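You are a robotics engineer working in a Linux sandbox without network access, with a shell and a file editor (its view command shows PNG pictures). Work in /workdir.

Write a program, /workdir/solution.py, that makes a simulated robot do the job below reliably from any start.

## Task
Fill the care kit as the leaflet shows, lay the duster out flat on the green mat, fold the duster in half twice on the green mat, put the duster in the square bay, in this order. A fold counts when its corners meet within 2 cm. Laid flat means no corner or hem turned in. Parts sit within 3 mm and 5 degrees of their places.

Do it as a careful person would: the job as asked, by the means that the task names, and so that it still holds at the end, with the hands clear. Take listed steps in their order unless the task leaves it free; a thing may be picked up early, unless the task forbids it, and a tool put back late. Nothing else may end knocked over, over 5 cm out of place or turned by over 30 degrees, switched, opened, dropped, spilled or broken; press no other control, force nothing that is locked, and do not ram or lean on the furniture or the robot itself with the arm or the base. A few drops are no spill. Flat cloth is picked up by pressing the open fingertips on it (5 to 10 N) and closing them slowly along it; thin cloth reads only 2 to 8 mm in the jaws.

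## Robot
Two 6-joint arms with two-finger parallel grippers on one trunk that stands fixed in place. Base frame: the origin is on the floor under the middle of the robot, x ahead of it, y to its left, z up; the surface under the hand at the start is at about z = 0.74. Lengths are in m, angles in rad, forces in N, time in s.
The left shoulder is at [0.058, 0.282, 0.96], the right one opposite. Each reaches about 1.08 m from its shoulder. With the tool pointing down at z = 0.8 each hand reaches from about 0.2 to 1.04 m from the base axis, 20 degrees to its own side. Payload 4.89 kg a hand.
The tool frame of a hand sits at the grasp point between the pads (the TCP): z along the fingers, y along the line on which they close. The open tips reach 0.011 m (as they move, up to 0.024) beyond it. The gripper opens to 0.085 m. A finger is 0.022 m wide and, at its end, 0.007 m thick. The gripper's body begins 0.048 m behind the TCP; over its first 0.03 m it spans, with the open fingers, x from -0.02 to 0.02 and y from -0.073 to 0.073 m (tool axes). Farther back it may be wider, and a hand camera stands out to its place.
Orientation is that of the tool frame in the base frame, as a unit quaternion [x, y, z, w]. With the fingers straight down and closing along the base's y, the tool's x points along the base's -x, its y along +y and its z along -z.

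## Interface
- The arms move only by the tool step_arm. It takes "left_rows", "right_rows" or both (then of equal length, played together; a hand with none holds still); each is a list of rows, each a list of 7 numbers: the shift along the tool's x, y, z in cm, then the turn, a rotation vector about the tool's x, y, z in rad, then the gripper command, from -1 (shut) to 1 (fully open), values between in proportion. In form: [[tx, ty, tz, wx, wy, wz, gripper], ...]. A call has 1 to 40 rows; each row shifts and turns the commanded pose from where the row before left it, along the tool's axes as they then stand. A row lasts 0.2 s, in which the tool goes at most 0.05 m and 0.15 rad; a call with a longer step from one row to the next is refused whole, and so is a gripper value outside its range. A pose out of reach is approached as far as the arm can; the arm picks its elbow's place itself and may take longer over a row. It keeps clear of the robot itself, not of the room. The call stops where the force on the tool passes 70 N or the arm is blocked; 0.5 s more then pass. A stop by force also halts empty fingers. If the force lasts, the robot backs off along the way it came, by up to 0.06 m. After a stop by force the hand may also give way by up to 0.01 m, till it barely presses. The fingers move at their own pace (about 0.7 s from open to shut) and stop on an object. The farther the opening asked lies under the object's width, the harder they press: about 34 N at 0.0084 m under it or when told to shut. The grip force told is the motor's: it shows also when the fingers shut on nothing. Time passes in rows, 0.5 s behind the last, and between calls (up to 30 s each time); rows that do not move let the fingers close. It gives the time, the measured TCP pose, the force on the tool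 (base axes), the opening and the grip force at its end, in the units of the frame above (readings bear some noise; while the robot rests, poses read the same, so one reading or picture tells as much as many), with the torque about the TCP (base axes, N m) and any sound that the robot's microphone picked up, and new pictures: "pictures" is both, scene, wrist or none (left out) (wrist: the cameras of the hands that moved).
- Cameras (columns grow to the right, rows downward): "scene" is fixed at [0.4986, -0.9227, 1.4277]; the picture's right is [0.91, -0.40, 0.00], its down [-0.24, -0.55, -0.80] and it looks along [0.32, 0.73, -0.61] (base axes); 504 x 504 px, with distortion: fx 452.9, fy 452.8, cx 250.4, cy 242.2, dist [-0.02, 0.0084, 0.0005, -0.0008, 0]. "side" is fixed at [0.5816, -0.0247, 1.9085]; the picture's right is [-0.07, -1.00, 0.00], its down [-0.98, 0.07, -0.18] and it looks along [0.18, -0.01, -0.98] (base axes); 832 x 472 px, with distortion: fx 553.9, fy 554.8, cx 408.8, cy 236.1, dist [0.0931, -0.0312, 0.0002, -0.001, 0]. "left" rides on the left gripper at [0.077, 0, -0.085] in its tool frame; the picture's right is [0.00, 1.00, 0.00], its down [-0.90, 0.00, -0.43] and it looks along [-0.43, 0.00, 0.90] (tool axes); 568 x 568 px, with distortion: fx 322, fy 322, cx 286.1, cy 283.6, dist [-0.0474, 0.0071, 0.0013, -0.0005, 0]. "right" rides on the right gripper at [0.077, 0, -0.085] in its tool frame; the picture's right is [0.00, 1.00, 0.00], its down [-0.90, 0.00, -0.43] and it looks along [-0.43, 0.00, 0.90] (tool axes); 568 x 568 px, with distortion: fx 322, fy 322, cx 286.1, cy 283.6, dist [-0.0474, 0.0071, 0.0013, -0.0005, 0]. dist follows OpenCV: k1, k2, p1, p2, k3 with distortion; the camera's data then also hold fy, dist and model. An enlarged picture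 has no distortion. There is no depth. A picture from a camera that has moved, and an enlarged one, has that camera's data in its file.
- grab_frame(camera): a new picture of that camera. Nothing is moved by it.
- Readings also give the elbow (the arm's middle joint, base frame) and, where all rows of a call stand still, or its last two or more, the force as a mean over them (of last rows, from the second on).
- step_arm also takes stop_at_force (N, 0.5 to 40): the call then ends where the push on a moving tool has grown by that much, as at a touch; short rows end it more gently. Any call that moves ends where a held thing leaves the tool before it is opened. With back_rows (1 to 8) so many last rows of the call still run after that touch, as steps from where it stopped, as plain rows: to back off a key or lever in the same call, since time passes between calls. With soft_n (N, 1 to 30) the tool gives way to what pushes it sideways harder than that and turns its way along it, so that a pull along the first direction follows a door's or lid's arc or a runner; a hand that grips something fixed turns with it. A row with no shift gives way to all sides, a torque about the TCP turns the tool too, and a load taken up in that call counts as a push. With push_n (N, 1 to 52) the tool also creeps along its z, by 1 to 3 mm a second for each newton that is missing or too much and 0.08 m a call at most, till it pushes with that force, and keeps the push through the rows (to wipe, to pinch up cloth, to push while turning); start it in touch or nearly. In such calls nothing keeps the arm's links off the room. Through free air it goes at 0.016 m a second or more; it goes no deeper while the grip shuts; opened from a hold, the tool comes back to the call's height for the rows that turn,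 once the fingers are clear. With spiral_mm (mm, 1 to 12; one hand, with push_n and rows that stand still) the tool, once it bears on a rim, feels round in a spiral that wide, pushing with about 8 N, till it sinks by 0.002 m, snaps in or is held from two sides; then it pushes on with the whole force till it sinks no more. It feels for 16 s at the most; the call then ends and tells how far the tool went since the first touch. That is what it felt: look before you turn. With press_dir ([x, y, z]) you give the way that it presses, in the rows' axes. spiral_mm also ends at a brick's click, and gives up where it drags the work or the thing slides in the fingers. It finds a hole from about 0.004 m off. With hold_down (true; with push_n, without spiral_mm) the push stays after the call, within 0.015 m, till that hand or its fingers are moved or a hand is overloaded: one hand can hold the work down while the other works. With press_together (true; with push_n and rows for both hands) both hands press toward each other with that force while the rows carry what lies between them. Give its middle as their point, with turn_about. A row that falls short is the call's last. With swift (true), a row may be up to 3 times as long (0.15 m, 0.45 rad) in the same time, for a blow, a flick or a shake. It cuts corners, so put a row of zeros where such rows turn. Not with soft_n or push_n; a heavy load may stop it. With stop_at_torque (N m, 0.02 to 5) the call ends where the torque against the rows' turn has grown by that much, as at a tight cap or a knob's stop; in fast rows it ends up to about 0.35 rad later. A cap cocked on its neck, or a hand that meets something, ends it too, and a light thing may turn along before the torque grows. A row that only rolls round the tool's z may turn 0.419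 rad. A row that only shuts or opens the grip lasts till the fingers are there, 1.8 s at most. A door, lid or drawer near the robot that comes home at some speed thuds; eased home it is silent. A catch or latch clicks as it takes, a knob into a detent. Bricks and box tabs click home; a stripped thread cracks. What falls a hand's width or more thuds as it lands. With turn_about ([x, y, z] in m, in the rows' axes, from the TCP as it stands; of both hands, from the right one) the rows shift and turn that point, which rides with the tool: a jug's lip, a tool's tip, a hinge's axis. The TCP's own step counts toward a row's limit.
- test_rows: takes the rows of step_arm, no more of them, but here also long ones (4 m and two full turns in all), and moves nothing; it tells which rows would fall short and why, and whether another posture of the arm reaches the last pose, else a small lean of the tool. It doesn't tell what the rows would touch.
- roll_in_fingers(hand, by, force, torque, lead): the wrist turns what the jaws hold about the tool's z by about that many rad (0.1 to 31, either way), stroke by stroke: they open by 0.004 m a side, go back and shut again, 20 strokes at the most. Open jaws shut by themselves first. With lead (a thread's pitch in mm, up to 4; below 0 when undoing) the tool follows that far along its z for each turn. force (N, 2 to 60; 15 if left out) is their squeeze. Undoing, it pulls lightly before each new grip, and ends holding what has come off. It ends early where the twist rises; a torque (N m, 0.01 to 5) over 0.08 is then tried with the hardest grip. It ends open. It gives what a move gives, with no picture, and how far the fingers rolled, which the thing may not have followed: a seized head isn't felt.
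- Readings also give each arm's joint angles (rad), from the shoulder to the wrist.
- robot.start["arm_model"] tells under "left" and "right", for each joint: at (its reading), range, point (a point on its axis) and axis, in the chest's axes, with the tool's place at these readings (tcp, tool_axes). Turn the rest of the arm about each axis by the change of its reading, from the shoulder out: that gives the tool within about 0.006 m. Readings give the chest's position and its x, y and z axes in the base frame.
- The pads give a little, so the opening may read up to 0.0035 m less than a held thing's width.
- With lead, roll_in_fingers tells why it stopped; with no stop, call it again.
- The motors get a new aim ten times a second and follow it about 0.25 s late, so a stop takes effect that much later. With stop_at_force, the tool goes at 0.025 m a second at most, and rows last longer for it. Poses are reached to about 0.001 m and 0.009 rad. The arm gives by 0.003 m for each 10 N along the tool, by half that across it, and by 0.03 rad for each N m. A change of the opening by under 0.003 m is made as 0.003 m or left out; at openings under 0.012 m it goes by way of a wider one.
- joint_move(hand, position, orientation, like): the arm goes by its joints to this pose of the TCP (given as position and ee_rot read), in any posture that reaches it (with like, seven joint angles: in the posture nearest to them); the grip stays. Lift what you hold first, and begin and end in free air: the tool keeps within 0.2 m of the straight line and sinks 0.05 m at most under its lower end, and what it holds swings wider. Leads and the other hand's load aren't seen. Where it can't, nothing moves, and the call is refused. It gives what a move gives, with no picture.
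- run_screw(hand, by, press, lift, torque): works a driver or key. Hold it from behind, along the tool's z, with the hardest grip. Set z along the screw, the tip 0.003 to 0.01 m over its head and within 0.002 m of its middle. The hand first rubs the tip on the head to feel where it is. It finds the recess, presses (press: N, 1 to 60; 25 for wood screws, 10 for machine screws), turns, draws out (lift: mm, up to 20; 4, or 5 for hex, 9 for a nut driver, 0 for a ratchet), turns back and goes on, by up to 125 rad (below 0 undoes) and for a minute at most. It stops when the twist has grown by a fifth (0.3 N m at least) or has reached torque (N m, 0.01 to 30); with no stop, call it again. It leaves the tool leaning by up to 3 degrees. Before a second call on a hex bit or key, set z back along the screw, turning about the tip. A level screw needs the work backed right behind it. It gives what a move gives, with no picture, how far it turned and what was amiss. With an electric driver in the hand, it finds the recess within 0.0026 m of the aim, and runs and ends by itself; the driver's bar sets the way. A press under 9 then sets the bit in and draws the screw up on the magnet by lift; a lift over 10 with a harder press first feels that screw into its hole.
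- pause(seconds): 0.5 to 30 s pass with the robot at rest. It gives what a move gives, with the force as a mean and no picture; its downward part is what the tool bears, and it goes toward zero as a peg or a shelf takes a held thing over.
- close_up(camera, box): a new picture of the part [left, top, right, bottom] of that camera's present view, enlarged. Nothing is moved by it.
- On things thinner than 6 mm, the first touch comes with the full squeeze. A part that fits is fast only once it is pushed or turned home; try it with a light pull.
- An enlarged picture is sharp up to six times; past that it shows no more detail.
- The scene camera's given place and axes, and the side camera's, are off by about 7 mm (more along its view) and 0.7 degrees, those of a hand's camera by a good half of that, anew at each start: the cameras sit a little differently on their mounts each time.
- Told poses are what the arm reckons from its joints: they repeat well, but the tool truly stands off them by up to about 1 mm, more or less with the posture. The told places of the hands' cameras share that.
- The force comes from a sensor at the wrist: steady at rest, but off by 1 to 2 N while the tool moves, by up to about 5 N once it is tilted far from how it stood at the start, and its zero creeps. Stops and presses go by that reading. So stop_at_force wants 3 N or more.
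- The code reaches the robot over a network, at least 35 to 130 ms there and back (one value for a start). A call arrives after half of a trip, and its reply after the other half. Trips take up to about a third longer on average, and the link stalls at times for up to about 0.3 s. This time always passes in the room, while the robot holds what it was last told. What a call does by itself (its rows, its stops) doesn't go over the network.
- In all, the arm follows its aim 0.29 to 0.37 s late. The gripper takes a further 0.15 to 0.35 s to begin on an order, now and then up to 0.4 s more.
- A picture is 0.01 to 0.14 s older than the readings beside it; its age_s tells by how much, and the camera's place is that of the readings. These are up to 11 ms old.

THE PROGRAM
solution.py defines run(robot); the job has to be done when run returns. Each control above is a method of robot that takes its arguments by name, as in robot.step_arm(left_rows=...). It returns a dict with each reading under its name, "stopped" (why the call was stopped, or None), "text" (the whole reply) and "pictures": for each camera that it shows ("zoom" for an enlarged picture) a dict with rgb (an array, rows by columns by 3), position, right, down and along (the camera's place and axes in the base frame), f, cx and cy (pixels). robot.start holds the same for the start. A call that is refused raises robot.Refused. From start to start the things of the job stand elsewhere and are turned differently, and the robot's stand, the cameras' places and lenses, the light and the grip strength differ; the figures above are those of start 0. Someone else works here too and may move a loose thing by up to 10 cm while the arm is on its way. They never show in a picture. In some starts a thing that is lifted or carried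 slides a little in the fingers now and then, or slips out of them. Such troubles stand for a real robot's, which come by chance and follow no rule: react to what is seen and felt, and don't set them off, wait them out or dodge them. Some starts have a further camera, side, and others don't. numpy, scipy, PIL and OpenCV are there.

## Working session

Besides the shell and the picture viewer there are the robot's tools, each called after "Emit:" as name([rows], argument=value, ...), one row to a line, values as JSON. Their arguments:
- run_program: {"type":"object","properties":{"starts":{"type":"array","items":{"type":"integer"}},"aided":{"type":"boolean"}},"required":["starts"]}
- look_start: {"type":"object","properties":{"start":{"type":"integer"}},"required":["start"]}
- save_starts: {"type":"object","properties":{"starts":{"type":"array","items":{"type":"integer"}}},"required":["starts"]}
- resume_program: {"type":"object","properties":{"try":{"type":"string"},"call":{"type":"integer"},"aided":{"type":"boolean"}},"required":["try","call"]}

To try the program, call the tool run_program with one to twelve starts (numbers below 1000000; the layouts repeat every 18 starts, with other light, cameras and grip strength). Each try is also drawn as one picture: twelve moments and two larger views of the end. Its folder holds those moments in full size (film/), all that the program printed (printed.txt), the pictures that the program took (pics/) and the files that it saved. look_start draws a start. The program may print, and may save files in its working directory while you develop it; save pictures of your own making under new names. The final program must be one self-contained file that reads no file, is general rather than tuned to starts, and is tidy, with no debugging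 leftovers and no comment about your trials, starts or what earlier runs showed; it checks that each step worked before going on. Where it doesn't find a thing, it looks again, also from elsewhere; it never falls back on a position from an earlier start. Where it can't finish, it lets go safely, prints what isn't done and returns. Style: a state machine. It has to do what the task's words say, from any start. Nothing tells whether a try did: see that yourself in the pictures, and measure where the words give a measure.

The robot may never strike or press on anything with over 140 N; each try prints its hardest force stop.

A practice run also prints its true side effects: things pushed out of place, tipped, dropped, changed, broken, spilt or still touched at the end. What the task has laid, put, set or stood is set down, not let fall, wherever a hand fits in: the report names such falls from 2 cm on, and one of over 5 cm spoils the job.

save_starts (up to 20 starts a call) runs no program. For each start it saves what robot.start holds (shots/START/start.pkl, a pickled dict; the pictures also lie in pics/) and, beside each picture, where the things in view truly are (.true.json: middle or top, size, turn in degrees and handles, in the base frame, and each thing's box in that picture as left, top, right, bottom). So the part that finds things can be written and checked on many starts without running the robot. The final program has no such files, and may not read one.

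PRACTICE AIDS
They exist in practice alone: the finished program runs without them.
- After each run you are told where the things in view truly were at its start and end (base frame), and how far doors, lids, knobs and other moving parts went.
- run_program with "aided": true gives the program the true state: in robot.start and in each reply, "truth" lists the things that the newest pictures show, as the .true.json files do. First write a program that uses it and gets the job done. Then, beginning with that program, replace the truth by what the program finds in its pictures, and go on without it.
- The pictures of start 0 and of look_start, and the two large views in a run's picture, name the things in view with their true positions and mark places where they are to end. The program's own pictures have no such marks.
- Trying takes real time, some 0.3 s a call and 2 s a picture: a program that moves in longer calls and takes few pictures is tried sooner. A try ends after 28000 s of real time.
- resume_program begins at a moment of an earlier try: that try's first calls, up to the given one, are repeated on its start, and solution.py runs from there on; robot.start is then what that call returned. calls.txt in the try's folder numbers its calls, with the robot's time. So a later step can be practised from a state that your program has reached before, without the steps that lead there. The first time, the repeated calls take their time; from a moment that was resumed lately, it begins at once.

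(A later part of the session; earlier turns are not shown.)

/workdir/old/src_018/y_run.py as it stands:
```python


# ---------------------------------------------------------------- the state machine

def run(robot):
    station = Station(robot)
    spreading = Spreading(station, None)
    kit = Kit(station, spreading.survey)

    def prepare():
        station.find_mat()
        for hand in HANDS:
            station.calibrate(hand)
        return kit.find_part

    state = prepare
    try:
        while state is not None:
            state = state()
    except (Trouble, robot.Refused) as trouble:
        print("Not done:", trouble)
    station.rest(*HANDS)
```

```bash
cd /workdir; wc -l src/*.py; cat src/s_fold.py
```

```text
   88 src/a_head.py
  213 src/b_view.py
  134 src/c_parts.py
   69 src/d_tray.py
  130 src/e_shape.py
  150 src/m_arms.py
   67 src/n_station.py
  363 src/p_kit.py
  195 src/q_cloth.py
  274 src/r_spread.py
  219 src/s_fold.py
   58 src/y_run.py
 1960 total


# ---------------------------------------------------------------- folding and packing the duster

FEED = 0.032


class Folding:
    """The states that fold the flat duster twice and lay it in the bay."""

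    def __init__(self, duster, kit, spreading):
        self.duster, self.kit, self.spreading, self.station = duster, kit, spreading, duster.station
        self.then = self.strip = None
        self.folds = self.restarts = self.misses = self.turns = 0
        self.open_side = 1.0
        self.packed = False

    @property
    def lane(self):
        """How far to the left of the mat's middle the duster is brought to the right hand at the edge of the bench."""
        return np.clip(-self.station.mat[1] - 0.07, -0.075, 0.03)

    @property
    def packet(self):
        """The sides of the twice folded duster."""
        return self.strip[0] / 2 - 0.003, self.strip[1] + 0.001

    # ---- states

    def choose_corner(self):
        """One of the two far corners will lie on top of the packet, so it must be flat. If neither is, the duster is turned."""
        left, right = self.duster.far_curls()
        self.open_side = 1.0 if right < left else -1.0
        if min(left, right) < 0.0055 or self.turns == 2:
            return self.fold_once
        self.turns += 1
        self.spreading.turn_round(1.0)
        return self.spreading.survey

    def fold_once(self):
        """Hangs the duster from its middle line and draws it in over the edge of the bench, so that no hem tucks under."""
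        duster, station, shape = self.duster, self.station, self.duster.shape
        ahead, edge, left = heading(shape.pose[2]), station.edge, self.spreading.home[1] - station.mat[1]
        pinches = {}
        for hand in HANDS:
            outward = SIDE[hand] * across(ahead)
            ends = [tip.xy for tip in shape.tips if (tip.xy - shape.middle) @ outward > 0]
            pinches[hand] = Pinch(shape.nearest(np.mean(ends, 0)) - 0.014 * outward, ahead, 0.04)
        half = norm(pinches["left"].xy - pinches["right"].xy) / 2

        def both(*points):
            return {h: [(station.on_mat(x, left + SIDE[h] * half), height, (-lean, 0.0)) for x, height, lean in points]
                    for h in HANDS}

        duster.expected = station.on_mat(-0.08, left)
        done = duster.pinch(pinches) and duster.carry({h: [(duster.tips(h), 0.15)] for h in HANDS}, speed=0.06)
        for hand in HANDS:
            duster.yaw[hand] += done * (station.mat[2] - shape.pose[2])
        if (done and duster.carry(both((edge - 0.04, 0.15, 0.0)), speed=0.1)
                and duster.carry(both((edge - 0.04, 0.04, 0.0), (edge + 0.025, 0.025, 0.22), (edge + 0.065, 0.02, 0.45),
                                      (-0.05, 0.02, 0.45), (-0.035, 0.012, 0.45)), speed=0.07)):
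            duster.slip_off(HANDS)
        else:
            duster.let_go(HANDS)
        return self.check_strip

    def check_strip(self):
        if not self.look_folded((DUSTER_SIDE / 2 - 0.003, DUSTER_SIDE - 0.004), 0.007):
            return self.start_over
        self.folds = 1
        return self.turn_strip

    def turn_strip(self):
        """Turns the strip on the mat until the end with the chosen corner faces the robot."""
        duster, station, shape = self.duster, self.station, self.duster.shape
        crosswise = shape.half[0] < shape.half[1]
        station.rest("right")
        duster.yaw["left"] = shape.pose[2] - np.pi / 2 * (not crosswise)
        duster.expected = station.on_mat(-0.025, self.lane)
        way = shape.pose[:2] + np.linspace(0.0, 1.0, 5)[:, None] ** 3 * (duster.expected - shape.pose[:2])
        duster.slide({"left": way}, gap=0.08, turn=station.mat[2] - shape.pose[2] - 1.6 * self.open_side * crosswise)
        shape = duster.find()
        if shape.half[0] > 0.14 and abs(shape.pose[2] - station.mat[2]) < 0.15 and shape.flaw < 0.012:
            return self.fold_again
        return self.check_strip if self.may_repeat() else self.start_over

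    def fold_again(self):
        """Takes the near end of the strip, draws it back a little and carries it over onto the far end."""
        duster, station, ahead = self.duster, self.station, heading(self.station.mat[2])
        self.strip = 2 * duster.shape.half
        bite, stray = self.measure_hold() if self.feed_into_jaws() else (0.0, 0.0)
        station.rest("left")
        if bite < FEED / 2:
            duster.slip_off(["right"])
            return self.check_strip if self.may_repeat() else self.start_over
        start, span = station.edge - 0.066, self.strip[0] - 2 * bite
        end, drift = span - 0.003, stray + 0.0025 * self.open_side

        def aim(x, height, lean, **options):
            return duster.aim("right", station.on_mat(start + x, self.lane + drift * x / span), height, lean * ahead, **options)

        duster.expected = station.on_mat(start + span - 0.035, self.lane)
        arc = ((0.003, 0.012, 1.25), (0.18 * span, 0.27 * span, 0.75), (0.5 * span, 0.5 * span, 0.0),
               (0.8 * span, 0.25 * span, -0.35), (end, 0.02, -0.35), (end, 0.011, -0.35))
        if duster.follow({"right": [aim(*point, speed=0.06) for point in arc]}):
            duster.loosen(["right"])
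            gap = duster.arms.gap["right"]
            duster.arms.move("right", aim(end + 0.018, 0.04, -0.3, gap=gap, speed=0.04), aim(end + 0.018, 0.12, 0.0, gap=gap))
        else:
            duster.let_go(["right"])
        return self.check_packet

    def check_packet(self):
        if not self.look_folded(self.packet, 0.008):
            return self.start_over
        self.folds = 2
        return self.pack

    def pack(self):
        """Takes the packet by its crease, swings it round on the mat and draws it over the rim into the bay."""
        duster, yaw = self.duster, self.station.mat[2]
        self.kit.view_pockets()
        tray = self.kit.tray
        held = self.feed_into_jaws()
        self.station.rest("left")
        if not held:
            duster.slip_off(["right"])
            return self.check_packet if self.may_repeat() else self.start_over
        tail, goal = duster.tips("right")[:2] + 0.125 * heading(yaw), placed(BAY_MIDDLE + (0.0, 0.28), tray)
        path = [duster.aim("right", duster.tips("right")[:2] - 0.01 * heading(yaw), 0.04, heading(yaw), speed=0.06)]
        for share in np.linspace(0.2, 1.0, 5):
            angle = yaw + share * (tray[2] + np.pi / 2 - yaw)
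            duster.yaw["right"] = angle - np.pi / 2
            place = tail + share * (goal - tail) - 0.135 * heading(angle)
            path.append(duster.aim("right", place, 0.04, 0.8 * heading(angle), speed=0.08))
        path += [duster.aim("right", placed(BAY_MIDDLE + (0.0, y), tray), height, lean * heading(angle), speed=0.08)
                 for y, height, lean in ((0.1, 0.06, 0.7), (-0.02, 0.05, 0.7), (-0.043, 0.02, 0.55))]
        duster.expected = placed(BAY_MIDDLE, tray)
        duster.follow({"right": path})
        duster.slip_off(["right"])
        return self.check_bay

    def check_bay(self):
        bay = np.append(placed(BAY_MIDDLE, self.kit.tray), self.kit.tray[2])
        self.packed = self.look_folded(self.packet, 0.01) and self.duster.shape.lies_within(bay, BAY_HALF)
        return self.then if self.packed else self.start_over

    def start_over(self):
        """A fold that is not right is not mended: the duster is spread again."""
        self.restarts += 1
        if self.restarts > V.get('restarts', 12):
            raise Trouble("the duster's corners cannot be made to meet")
        self.folds = self.misses = self.turns = 0
        self.spreading.forget()
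        return self.fetch if self.kit.over_tray(self.duster.shape.outline, 0.0).any() else self.spreading.survey

    def fetch(self):
        """Brings the duster back from the tray to the mat."""
        duster, shape, kit = self.duster, self.duster.shape, self.kit
        spots = shape.middle + np.multiply.outer((0.0, 0.35, 0.7), shape.outline[::10] - shape.middle).reshape(-1, 2)
        room = kit.hand_room(spots, 0.0, 0.05, TRAY_FLOOR, kit.obstacles()).min(-1)
        xy = spots[np.argmax(np.minimum(room, 0.03) + 0.1 * spots[:, 1])]
        held = duster.pinch({"right": Pinch(xy, heading(np.pi / 2), 0.05)}, over=0.06)
        if held:
            duster.expected = home = self.spreading.home
            duster.carry({"right": [(xy, 0.2), (home - (0.0, 0.05), 0.25), (home + (0.0, 0.08), 0.03)]})
        duster.let_go(["right"])
        duster.find()
        return self.spreading.survey if held else self.start_over

    # ---- handling and judging

    def feed_into_jaws(self):
        """The right hand waits level with the bench, at its edge, and the left slides the duster in: so all layers are held."""
        duster, station, shape, arms = self.duster, self.station, self.duster.shape, self.duster.arms
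        ahead, mouth = heading(station.mat[2]), station.on_mat(station.edge - 0.002, self.lane)

        def jaws(gap, back=0.0, rows=1):
            height = max(gap / 2 - 0.0035, 0.002)
            return duster.aim("right", mouth - back * ahead, height, 1.47 * ahead, gap, speed=CREEP, rows=rows)

        station.rest("left")
        duster.yaw = {"left": shape.pose[2] - 2.7, "right": station.mat[2] - np.pi / 2}
        if not arms.travel({"right": jaws(0.036, 0.02)}):
            return False
        if not arms.move("right", jaws(0.036), stop_at_force=4):
            mouth = duster.tips("right")[:2] - 0.002 * ahead
        arms.move("right", jaws(0.036))
        way = np.linspace(placed((0.072 - shape.half[0], 0.0), shape.pose), mouth + (0.072 - FEED) * ahead, 3)
        duster.slide({"left": way}, gap=0.08, turn=station.mat[2] - shape.pose[2])
        arms.move("right", jaws(0.024, 0.001, rows=2), jaws(0.012, 0.002, rows=2))
        arms.move("right", Aim(gap=SHUT, rows=3))
        return duster.follow({"right": [jaws(SHUT, 0.01)]})

    def measure_hold(self):
        """How deep the strip is in the jaws, and how far it has strayed to the left, both told by its open far corner."""
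        station, held = self.station, np.append(self.duster.tips("right")[:2], self.station.mat[2])
        meant = np.array([self.strip[0] - FEED + 0.002, self.open_side * self.strip[1] / 2])
        station.arms.travel({"left": Aim(lifted(placed(meant - (0.12, 0.0), held), 0.22), tool(), OPEN)})
        shape = self.duster.outline([station.snap("left")])
        corners = [placed(tip.xy - held[:2], (0, 0, -held[2])) for tip in shape.tips if tip.flat] if shape.found else []
        corner = next((corner for corner in corners if norm(corner - meant) < 0.035), meant)
        return self.strip[0] - corner[0], corner[1] - meant[1]

    def may_repeat(self):
        self.misses += 1
        return self.misses < 4

    def look_folded(self, sides, play):
        """Looks at the duster, from afar and then from close by, and tells whether it is neatly folded to these sides."""
        duster = self.duster
        return (self.is_rectangle(duster.find(), sides, play + 0.008)
                and self.is_rectangle(duster.look_at_corners(), sides, play) and duster.shape.ridges() < 430e-6)

    @staticmethod
    def is_rectangle(shape, sides, play):
        """Whether the outline is a rectangle with these sides. Corners that miss each other widen or fray it."""
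        more = np.sort(2 * shape.half) - np.sort(sides)
        return (more > -play - 0.004).all() and (more < play).all() and shape.flaw < play + 0.002
```

```bash
cd /workdir; cat src/y_run.py; cat dev/devrun.py; cat dev/exp.py; cat dev/build.py
```

```text
# ---------------------------------------------------------------- the state machine

class Job:
    """Links the stages. A state is a method that gives the next state, or None at the end."""

    def __init__(self, robot):
        self.station = Station(robot)
        duster = Duster(self.station)
        self.spreading = Spreading(duster)
        self.kit = Kit(self.station, self.spreading.survey)
        self.folding = Folding(duster, self.kit, self.spreading)
        self.spreading.then = self.folding.choose_corner
        self.folding.then = self.check_all

    def run(self):
        state = self.prepare
        try:
            while state is not None:
                state = state()
        except (Trouble, self.station.robot.Refused) as trouble:
            print("Stopped:", trouble)
        finally:
            self.withdraw()
            self.report()

    def prepare(self):
        self.station.find_mat()
        for hand in HANDS:
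            self.station.calibrate(hand)
        return self.kit.find_part

    def check_all(self):
        """Packing the duster must have left the parts in their pockets."""
        self.kit.then = None
        return self.kit.check_kit

    def withdraw(self):
        """Sets down what a hand may still hold, and takes both hands clear."""
        arms = self.station.arms
        for hand in HANDS:
            if arms.width(hand) > arms.gap[hand] + 0.001:
                arms.move(hand, Aim(lifted(arms.place(hand), 0.02), speed=CREEP), stop_at_force=3)
                arms.move(hand, Aim(gap=min(arms.width(hand) + PLAY, OPEN)))
        self.station.rest(*HANDS)

    def report(self):
        folding = self.folding
        undone = ["the %s is not in its pocket" % part.name for part in self.kit.waiting]
        undone += [step for step, done in (("the duster is not laid flat", self.spreading.flat),
                                           ("the duster is not folded twice", folding.folds == 2),
                                           ("the duster is not in the bay", folding.packed)) if not done]
        print("Not done: " + "; ".join(undone) if undone else "The kit is filled, and the folded duster is in its bay.")


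def run(robot):
    Job(robot).run()
import sys, inspect, functools, traceback
exec(open('/workdir/dev/lib.py').read())
T0=time.time(); LOG=open('log.txt','w')
def log(*a): print(*a,file=LOG,flush=True)
def short(x):
    if isinstance(x,Shape): return 'S'
    if isinstance(x,View): return 'V'
    if isinstance(x,Part): return x.name
    if isinstance(x,Rot): return 'R'
    if isinstance(x,np.ndarray): return str(np.round(x,4).tolist()) if x.size<9 else 'A%s'%(x.shape,)
    if isinstance(x,(float,np.floating)): return '%.4g'%x
    if isinstance(x,dict): return '{'+','.join('%s:%s'%(k,short(v)) for k,v in x.items())+'}'
    if isinstance(x,(list,tuple)): return '('+','.join(map(short,x[:8]))+')'
    if inspect.ismethod(x): return x.__name__
    return str(x)[:40]
TRUTH={}
class Proxy:
    def __init__(s,r): s.r=r; s.start=r.start; s.Refused=r.Refused; s.n=0; s.note(r.start)
    def note(s,r):
        for t in r.get('truth') or []: TRUTH[t['name'].split()[-1]]=t
    def __getattr__(s,name):
        def call(**k):
            r=getattr(s.r,name)(**k); s.n+=1; s.note(r)
            who='<'.join(f.function for f in inspect.stack(0)[1:6] if f.function not in('together','move','call','wrapped','run','<module>','_run_code','_run_module_as_main'))
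            if name=='step_arm':
                hs=[h for h in HANDS if h+'_rows' in k]
                log('   #%d t=%.0f/%.0f'%(s.n,r['clock'],time.time()-T0),who,{a:b for a,b in k.items() if 'rows' not in a} or '',*['%s%s F%s w%.1f'%(h[0],np.round(r[h+'_position'],4).tolist(),r[h+'_wrist_force'],1000*r[h+'_gripper_width']) for h in hs],('STOP '+r['stopped'][:90]) if r['stopped'] else '')
                m=re.search(r'[^\n]*(short|reach|block|itself)[^\n]*',r['text'])
                if m: log('   TEXT',m.group(0)[:400])
            elif name=='grab_frame':
                tr={t['name'].split()[-1]:t for t in r.get('truth') or []}
                log('   #%d pic'%s.n,k['camera'],*['%s%s%s'%(n,t['centre'],' TILT%s'%t['tilt'] if t.get('tilt') else '') for n,t in tr.items() if n in WATCH and 'centre' in t],*([tr['duster']['own_corners'],tr['duster']['lies_open'],tr['duster']['top_z']] if 'duster' in tr and 'cloth' in WATCH else []))
            return r
        return call
WATCH={'tin','brush','bottle','slicker','tray'}
def trace(cls,*names):
    for n in names:
        def mk(f,n):
            @functools.wraps(f)
            def wrapped(*a,**k):
                r=f(*a,**k); log(n+short(a[1:] if cls else a),'->',short(r)); return r
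            return wrapped
        if cls: setattr(cls,n,mk(getattr(cls,n),n))
        else: globals()[n]=mk(globals()[n],n)
trace(Kit,'find_part','stage_part','insert_part','check_part','check_kit','stand_part_up','inspect','is_seated','grasp','seat','carry')
trace(None,'fit_tray','fit_mat','fit_bench_edge')
_cal=Station.calibrate
def calibrate(self,hand):
    _cal(self,hand); pickle.dump(dict(mount=self.mount,bench=self.bench,mat=self.mat),open('cal.pkl','wb'))
Station.calibrate=calibrate

def drawshape(views,shape,centre,half=0.27,extra=(),cell=0.001):
    plan=Plan(centre,half*0.8,half,cell); im=views[0].at(views[0].pixels(lifted(plan.xy,0.003)),views[0].rgb).clip(0,255).astype(np.uint8).copy()
    def px(p): q=(np.asarray(p)[:2]-plan.origin)/plan.cell; return int(round(q[1])),int(round(q[0]))
    for t in shape.tips:
        if t.flat: cv2.putText(im,'%.0f'%(t.cut*1000),px(t.xy-0.014*t.inward+(0.006,-0.01)),0,0.6,(255,255,255),2)
    for p in extra: cv2.circle(im,px(p),5,(255,0,255),1)
    return im
NS=[0]; LASTV=[]
def corners(): return np.array(TRUTH['duster']['own_corners']) if 'duster' in TRUTH else np.zeros((0,3))
def record(shape,tag=''):
    d=TRUTH.get('duster',{})
    im=drawshape(shape.views,shape,shape.middle,extra=corners())
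    cv2.putText(im,'%s.%d %s a%.3f o%s'%(START,NS[0],tag,shape.area,d.get('lies_open')),(4,16),0,0.55,(255,255,255),2)
    cv2.imwrite('s%02d.png'%NS[0],im[:,:,::-1])
    K=corners(); D=[round(1000*norm(K[i]-K[j])) for i,j in ((0,1),(2,3),(0,3),(1,2),(0,2),(1,3))] if len(K) else ''
    log('SHAPE',NS[0],tag,'area %.3f'%shape.area,'open',d.get('lies_open'),'top',d.get('top_z'),'box',short(shape.pose),np.round(2000*shape.half).tolist(),'flaw %.0f'%(1000*shape.flaw),'cuts',[round(1000*t.cut) for t in shape.tips if t.flat],'D',D,'corners',K.tolist()); NS[0]+=1
_find=Duster.find
def find(self):
    shape=_find(self); record(shape); return shape
Duster.find=find
_lac=Duster.look_at_corners
def lac(self):
    shape=_lac(self); NS[0]-=1; record(shape,'c'); return shape
Duster.look_at_corners=lac
trace(Spreading,'survey','lay_by_corner','lay_by_hem','best_pair','diagonal','finish','brush_corners','untuck','turn_round','stretch')
trace(Duster,'pinch','carry','pull_taut')
trace(Folding,'choose_corner','fold_once','fold_again','pack','turn_strip','check_strip','check_packet','check_bay','start_over','fetch'); trace(Folding,'feed_into_jaws','measure_hold'); trace(Shape,'ridges'); trace(Duster,'far_curls'); trace(Spreading,'smooth')
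START=int(re.search(r'start(\d+)',os.getcwd()).group(1)) if 'start' in os.getcwd() else 0
V={}
_run=run
def run(robot):
    _run(Proxy(robot))
def skip_kit():
    def find_part(self):
        st=self.station; c=st.mat[1]; k=0; st.look('left',(0.7,c+0.33),0.3)
        for name,w in (('tin',.055),('brush',.032),('bottle',.034),('slicker',.024)):
            t=TRUTH[name]; xy=np.array(t['centre'][:2])
            if xy[1]<c+0.42 and xy[0]>0.65 or xy[1]<c+0.3:
                yaw=wrap(np.radians(t['yaw']-90),np.pi) if name=='brush' else 0
                to=np.array([0.62+0.07*k,c+0.555]); k+=1
                self.arms.move('left',*self.arms.approach('left',lifted(xy,0.04),tool(yaw),min(w+0.025,OPEN)),Aim(gap=w-0.01))
                self.arms.move('left',*self.arms.approach('left',lifted(to,0.042),tool(1.57)),Aim(gap=OPEN),Aim(lifted(to,CLEAR)))
        return self.then
    Kit.find_part=find_part
def resumed(robot,run):
    C=pickle.load(open('/workdir/runs/%s/cal.pkl'%run,'rb')); st=Station(Proxy(robot)); st.mount,st.bench,st.mat=C['mount'],C['bench'],C['mat']; st.edge=0.578-st.mat[0]
    for h in HANDS: st.arms.gap[h]=SHUT if st.arms.width(h)<0.01 else min(st.arms.width(h),OPEN)
    return st
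def turn_no(name):
    f='/workdir/dev/count_'+name; n=int(open(f).read()) if os.path.exists(f) else 0; open(f,'w').write(str(n+1)); return n
def job(robot,run):
    st=resumed(robot,run); du=Duster(st); sp=Spreading(du); kit=Kit(st,sp.survey); kit.waiting=[]; kit.tray=np.array([0.78,round(st.mat[1],2)-0.31,0.0])
    fo=Folding(du,kit,sp); sp.then=fo.choose_corner; du.expected=sp.home
    return st,du,sp,fo
def play(state):
    while state is not None: state=state()
NZ=[0]
def zoom(st,hand,xy,half=0.04,tag=''):
    v=View(st.robot.grab_frame(camera=hand)['pictures'][hand],mount=st.mount[hand]); u=v.pixels(lifted(xy,0.004)); r=norm(v.pixels(lifted(np.add(xy[:2],(0,half)),0.004))-u)
    box=[int(np.clip(a,0,567)) for a in (u[0]-r,u[1]-r,u[0]+r,u[1]+r)]
    im=np.asarray(st.robot.close_up(camera=hand,box=box)['pictures']['zoom']['rgb']).copy()
    cv2.putText(im,tag,(4,26),0,0.9,(255,255,255),2); cv2.imwrite('z%02d.png'%NZ[0],im[:,:,::-1]); NZ[0]+=1; log('ZOOM',tag,corners().tolist())
def scene(st,xy,tag='',h=0.07,half=0.24,cam='scene'):
    v=View(st.robot.start['pictures'][cam] if cam in st.robot.start.get('pictures',{}) else st.robot.grab_frame(camera=cam)['pictures'][cam],on_hand=False)
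    u=v.pixels(lifted(xy,h)); r=half*v.focal[0]/norm(lifted(xy,h)-v.place)
    box=[int(np.clip(a,0,503)) for a in (u[0]-r,u[1]-r*0.8,u[0]+r,u[1]+r*0.8)]
    im=np.asarray(st.robot.close_up(camera=cam,box=box)['pictures']['zoom']['rgb']).copy()
    cv2.putText(im,tag,(4,26),0,0.9,(255,255,255),2); cv2.imwrite('z%02d.png'%NZ[0],im[:,:,::-1]); NZ[0]+=1; log('SCENE',tag,corners().tolist())
exec(open('/workdir/dev/exp.py').read())
V.update(rounds=24,restarts=0)
WATCH={'tin','brush','bottle','slicker','tray','cloth'}
_lf=Folding.look_folded
def lf(self,sides,play):
    ok=_lf(self,sides,play); du=self.duster; log('VERDICT',ok)
    if min(sides)<0.16 and max(sides)<0.2:
        try: zoom(self.station,HANDS[int(du.shape.middle[1]<0)],du.shape.middle,0.12,'%d %s'%(START,ok))
        except Exception as e: log('zoom failed',e)
    return ok or self.is_rectangle(du.shape,sides,0.025)
Folding.look_folded=lf
import glob,re,sys
s=''.join(open(f).read() for f in sorted(glob.glob('/workdir/src/[a-y]_*.py')))
s=re.sub(r"\n *play \+= V\.get\('slack', 0\.0\)","",s)
s=re.sub(r"V\.get\('\w+', ([^()]+)\)",r"\1",s)
assert 'V.get' not in s
open(sys.argv[1] if sys.argv[1:] else '/workdir/solution.py','w').write(s); compile(s,'solution.py','exec'); print(len(s.split('\n')),'lines; longest',max(map(len,s.split('\n'))))
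```

```bash
cd /workdir; cat src/a_head.py src/m_arms.py src/n_station.py
```

```text
"""Fills the leather care kit, then spreads, folds and packs the duster.

The job is a state machine (see Job.run). Every state looks before it acts, checks its own
result and names the state that follows. All places come from the hand cameras, which are
first calibrated on the edges of the green mat.
"""
from collections import Counter, namedtuple

import cv2
import numpy as np
from scipy import ndimage
from scipy.optimize import least_squares
from scipy.spatial.transform import Rotation as Rot

HANDS = ("left", "right")
SIDE = {"left": 1.0, "right": -1.0}
UP = np.array([0.0, 0.0, 1.0])

BENCH_Z = 0.74
MAT_SIDE = 0.38
DUSTER_SIDE = 0.30


# ---------------------------------------------------------------- geometry

def unit(v):
    v = np.asarray(v, float)
    return v / (np.linalg.norm(v, axis=-1, keepdims=True) + 1e-12)


def norm(v):
    return np.linalg.norm(v, axis=-1)


def heading(angle):
    return np.array([np.cos(angle), np.sin(angle)])


def bearing(v):
    return float(np.arctan2(v[1], v[0]))


def across(v):
    """The plane vector v turned a quarter turn to the left."""
    v = np.asarray(v, float)
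    return np.stack([-v[..., 1], v[..., 0]], -1)


def wrap(angle, period=2 * np.pi):
    return (angle + period / 2) % period - period / 2


def lifted(xy, height=0.0):
    """Plane points as space points, so high over the bench."""
    xy = np.asarray(xy, float)[..., :2]
    return np.concatenate([xy, np.full(xy.shape[:-1] + (1,), BENCH_Z + height)], -1)


def placed(local, pose):
    """Points given in a thing's own plane frame, for the thing at pose (x, y, yaw)."""
    local = np.asarray(local, float)
    ahead = heading(pose[2])
    return np.asarray(pose[:2]) + local[..., :1] * ahead + local[..., 1:2] * across(ahead)


def box_outline(half_x, half_y, count, trim=0.0):
    """Points on a centred rectangle, and their outward normals."""
    run = np.linspace(-1, 1, count)[:, None]
    points, normals = [], []
    for normal, out, along in (((1, 0), half_x, half_y), ((-1, 0), half_x, half_y),
                               ((0, 1), half_y, half_x), ((0, -1), half_y, half_x)):
        points.append(np.multiply(normal, out) + run * across(normal) * (along - trim))
        normals.append(np.tile(normal, (count, 1)))
    return np.concatenate(points), np.concatenate(normals).astype(float)


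def ring(count):
    angles = np.arange(count) * 2 * np.pi / count
    return np.stack([np.cos(angles), np.sin(angles)], -1)


def gap_to_segment(point, a, b):
    share = np.clip(np.sum((point - a) * (b - a), -1) / (np.sum((b - a) ** 2) + 1e-12), 0, 1)
    return norm(point - a - np.multiply.outer(share, b - a))


class Trouble(Exception):
    """A step cannot be done."""


# ---------------------------------------------------------------- moving the hands

OPEN, SHUT = 0.085, 0.0
TRAVEL, CARRY, CREEP = 0.22, 0.09, 0.02
CLEAR = 0.135
MOST_ROLL = 2.95
ARM_FOOT = {hand: np.array([0.06, 0.42 * SIDE[hand]]) for hand in HANDS}

# A waypoint. What is None stays as it is; gap is the opening asked from its first row on.
Aim = namedtuple("Aim", "place turn gap speed rows", defaults=(None, None, None, TRAVEL, 1))


def tool(yaw=0.0):
    """Fingers down and turned by yaw."""
    return Rot.from_euler("z", yaw) * Rot.from_quat([0, 1, 0, 0])


def leaning(toward):
    """The turn that makes upright fingers point toward this plane vector, by its length in rad."""
    return Rot.from_rotvec([toward[1], -toward[0], 0])


def tip_reach(gap):
    """How far the fingertips stand beyond the TCP at this opening."""
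    return np.interp(gap, (0.03, 0.045, 0.06, OPEN), (0.0245, 0.023, 0.0195, 0.0105))


def yaw_of(turn):
    return bearing(-turn.apply((1, 0, 0)))


def stretch_of(hand, xy):
    return norm(np.asarray(xy)[..., :2] - ARM_FOOT[hand])


def arm_bearing(hand, xy):
    """The way in which the arm points when its hand is upright over xy."""
    return bearing(np.asarray(xy)[:2] - ARM_FOOT[hand]) + SIDE[hand] * np.arcsin(0.133 / stretch_of(hand, xy))


def roll_of(hand, xy, yaw):
    """How far the wrist is rolled for this yaw over xy."""
    return wrap(yaw - arm_bearing(hand, xy))


def unwound(hand, xy, yaw):
    """The same yaw, within the one full turn through which the wrist can roll."""
    return arm_bearing(hand, xy) + roll_of(hand, xy, yaw)


def room_between(places):
    """How far the two arms stay apart, seen from above, with the hands upright at these places."""
    lines = []
    for hand, xy in zip(HANDS, places):
        way = heading(arm_bearing(hand, xy))
        wrist = xy - 0.1 * way
        forearm = wrist + SIDE[hand] * 0.133 * across(way)
        lines.append(np.vstack([np.linspace(xy, wrist, 4), np.linspace(wrist, forearm, 5),
                                np.linspace(forearm, forearm - 0.4 * way, 12)]))
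    return norm(lines[0][:, None] - lines[1]).min()


class Arms:
    """Plays waypoints given in the base frame, and keeps the latest readings."""

    def __init__(self, robot):
        self.robot = robot
        self.reading = robot.start
        self.gap = dict.fromkeys(HANDS, OPEN)

    def place(self, hand):
        return np.array(self.reading[hand + "_position"], float)

    def turn(self, hand):
        return Rot.from_quat(self.reading[hand + "_ee_rot"])

    def width(self, hand):
        return self.reading[hand + "_gripper_width"]

    def force(self, hand):
        return np.array(self.reading[hand + "_wrist_force"], float)

    def reached(self, hand, aim):
        return norm(self.place(hand) - aim.place) < 0.02

    def rows(self, paths):
        """The rows of step_arm for each hand's list of aims; the lists are played together."""
        at = {hand: (self.place(hand), self.turn(hand)) for hand in paths}
        rows = {hand: [] for hand in paths}
        for aims in zip(*paths.values()):
            legs, count = {}, 1
            for hand, aim in zip(paths, aims):
                place, turn = at[hand]
                at[hand] = (place if aim.place is None else np.asarray(aim.place, float),
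                            turn if aim.turn is None else aim.turn)
                self.gap[hand] = self.gap[hand] if aim.gap is None else aim.gap
                shift, twist = at[hand][0] - place, (turn.inv() * at[hand][1]).as_rotvec()
                legs[hand] = turn, shift, twist
                count = max(count, aim.rows, int(np.ceil(max(norm(shift) / aim.speed * 5, norm(twist) / 0.14))))
            for hand, (turn, shift, twist) in legs.items():
                grip = np.clip(2 * self.gap[hand] / OPEN - 1, -1, 1)
                for row in range(count):
                    step = (turn * Rot.from_rotvec(twist * row / count)).inv().apply(shift * 100 / count)
                    rows[hand].append([float(v) for v in (*step, *(twist / count), grip)])
        return rows

    def together(self, paths, **options):
        """Moves the hands, as far as they reach. Tells whether nothing stopped them."""
        rows = self.rows(paths)
        for first in range(0, max(map(len, rows.values())), 40):
            part = {hand + "_rows": rows[hand][first:first + 40] for hand in rows}
            self.reading = self.robot.step_arm(**part, **options)
            if self.reading["stopped"]:
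                return False
            if "out of reach" in self.reading["text"]:
                break
        return True

    def move(self, hand, *aims, **options):
        return self.together({hand: aims}, **options)

    def approach(self, hand, place, turn=None, gap=None):
        """Aims that lead a hand to a place over the top of all that stands on the bench."""
        here, level = self.place(hand), BENCH_Z + CLEAR
        first, last = (np.append(end[:2], max(end[2], level)) for end in (here, place))
        turn = self.turn(hand) if turn is None else turn
        halfway = tool((unwound(hand, here, yaw_of(self.turn(hand))) + unwound(hand, place, yaw_of(turn))) / 2)
        return [Aim(first), Aim((first + last) / 2, halfway, gap), Aim(last, turn), Aim(place)]

    def travel(self, aims):
        """Brings the hands from above to these aims. An arm that is caught at full stretch draws in and tries again."""
        for again in (False, True):
            if again:
                self.together({h: [Aim(self.place(h) + np.append(0.05 * unit(ARM_FOOT[h] - self.place(h)[:2]), 0.02))]
                               for h in aims})
            if not self.together({h: self.approach(h, *aim[:3]) + [Aim()] for h, aim in aims.items()}):
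                break
            if all(self.reached(h, aim) for h, aim in aims.items()):
                return True
        return False

    def settle(self, hand, place, turn, tolerance):
        """Corrects the hand's pose until the readings agree with it."""
        for _ in range(5):
            if norm((self.place(hand) - place)[:2]) < tolerance and (self.turn(hand).inv() * turn).magnitude() < 0.006:
                break
            if not self.move(hand, Aim(place, turn), Aim()):
                break


# ---------------------------------------------------------------- looking round the bench

class Station:
    """The hands with their cameras, and the place of the mat that all else is reckoned from."""

    def __init__(self, robot):
        self.robot = robot
        self.arms = Arms(robot)
        self.mount = dict.fromkeys(HANDS)
        self.bench = dict.fromkeys(HANDS)
        self.mat = self.edge = None

    def on_mat(self, ahead, left):
        return placed((ahead, left), self.mat)

    def snap(self, hand):
        picture = self.robot.grab_frame(camera=hand)["pictures"][hand]
        return View(picture, mount=self.mount[hand], bench=self.bench[hand])

    def look(self, hand, xy, height, yaw=0.0):
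        """A picture from the open hand held so high over xy, or as near to that as it reaches."""
        out = np.asarray(xy, float) - ARM_FOOT[hand]
        out *= min(1.0, np.interp(height, (0.13, 0.33, 0.41), (0.89, 0.835, 0.785)) / norm(out))
        place = lifted(ARM_FOOT[hand] + out, height)
        self.make_room(hand, place)
        self.arms.travel({hand: Aim(place, tool(yaw), OPEN)})
        return self.snap(hand)

    def rest_place(self, hand):
        side = 0.0 if self.mat is None else self.mat[1]
        return np.array([0.62, side + 0.40 * SIDE[hand], BENCH_Z + 0.24])

    def rest(self, *hands):
        self.arms.travel({hand: Aim(self.rest_place(hand), tool()) for hand in hands})

    def make_room(self, hand, place):
        """Takes the other hand out of the way of a hand that is to go to place."""
        other = HANDS[hand == "left"]
        if (place[1] - self.arms.place(other)[1]) * SIDE[hand] < 0.33:
            self.rest(other)

    def find_mat(self):
        pictures = self.robot.start["pictures"]
        views = [View(picture, on_hand=name in HANDS) for name, picture in pictures.items()]
        for hand, side in (("right", -0.15), ("left", 0.15), ("right", -0.45), ("left", 0.45)):
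            self.mat = spot_mat(views)
            if self.mat is not None:
                return
            views.append(self.look(hand, (0.7, side), 0.3))
        raise Trouble("the green mat is not to be seen")

    def calibrate(self, hand):
        """Finds how the hand's camera sits, from three views of the mat's edges."""
        side, views = SIDE[hand], []
        for shift in (0.0, 0.04):
            for ahead, left, height, yaw in ((-0.04, 0.06, 0.30, 0.0), (-0.05, 0.10, 0.26, -1.57),
                                             (-0.09, 0.14, 0.15, 0.7)):
                views.append(self.look(hand, self.on_mat(ahead - shift, side * left), height + shift, side * yaw))
            fit = fit_mat(views, self.mat)
            edge = None if fit is None else fit_bench_edge(views, fit[0])
            if edge is not None:
                (self.mat, self.mount[hand]), self.edge = fit, edge
                self.bench[hand] = bench_tone(views, self.mat)
                return
        raise Trouble("the %s camera does not show the edges of the mat" % hand)
```

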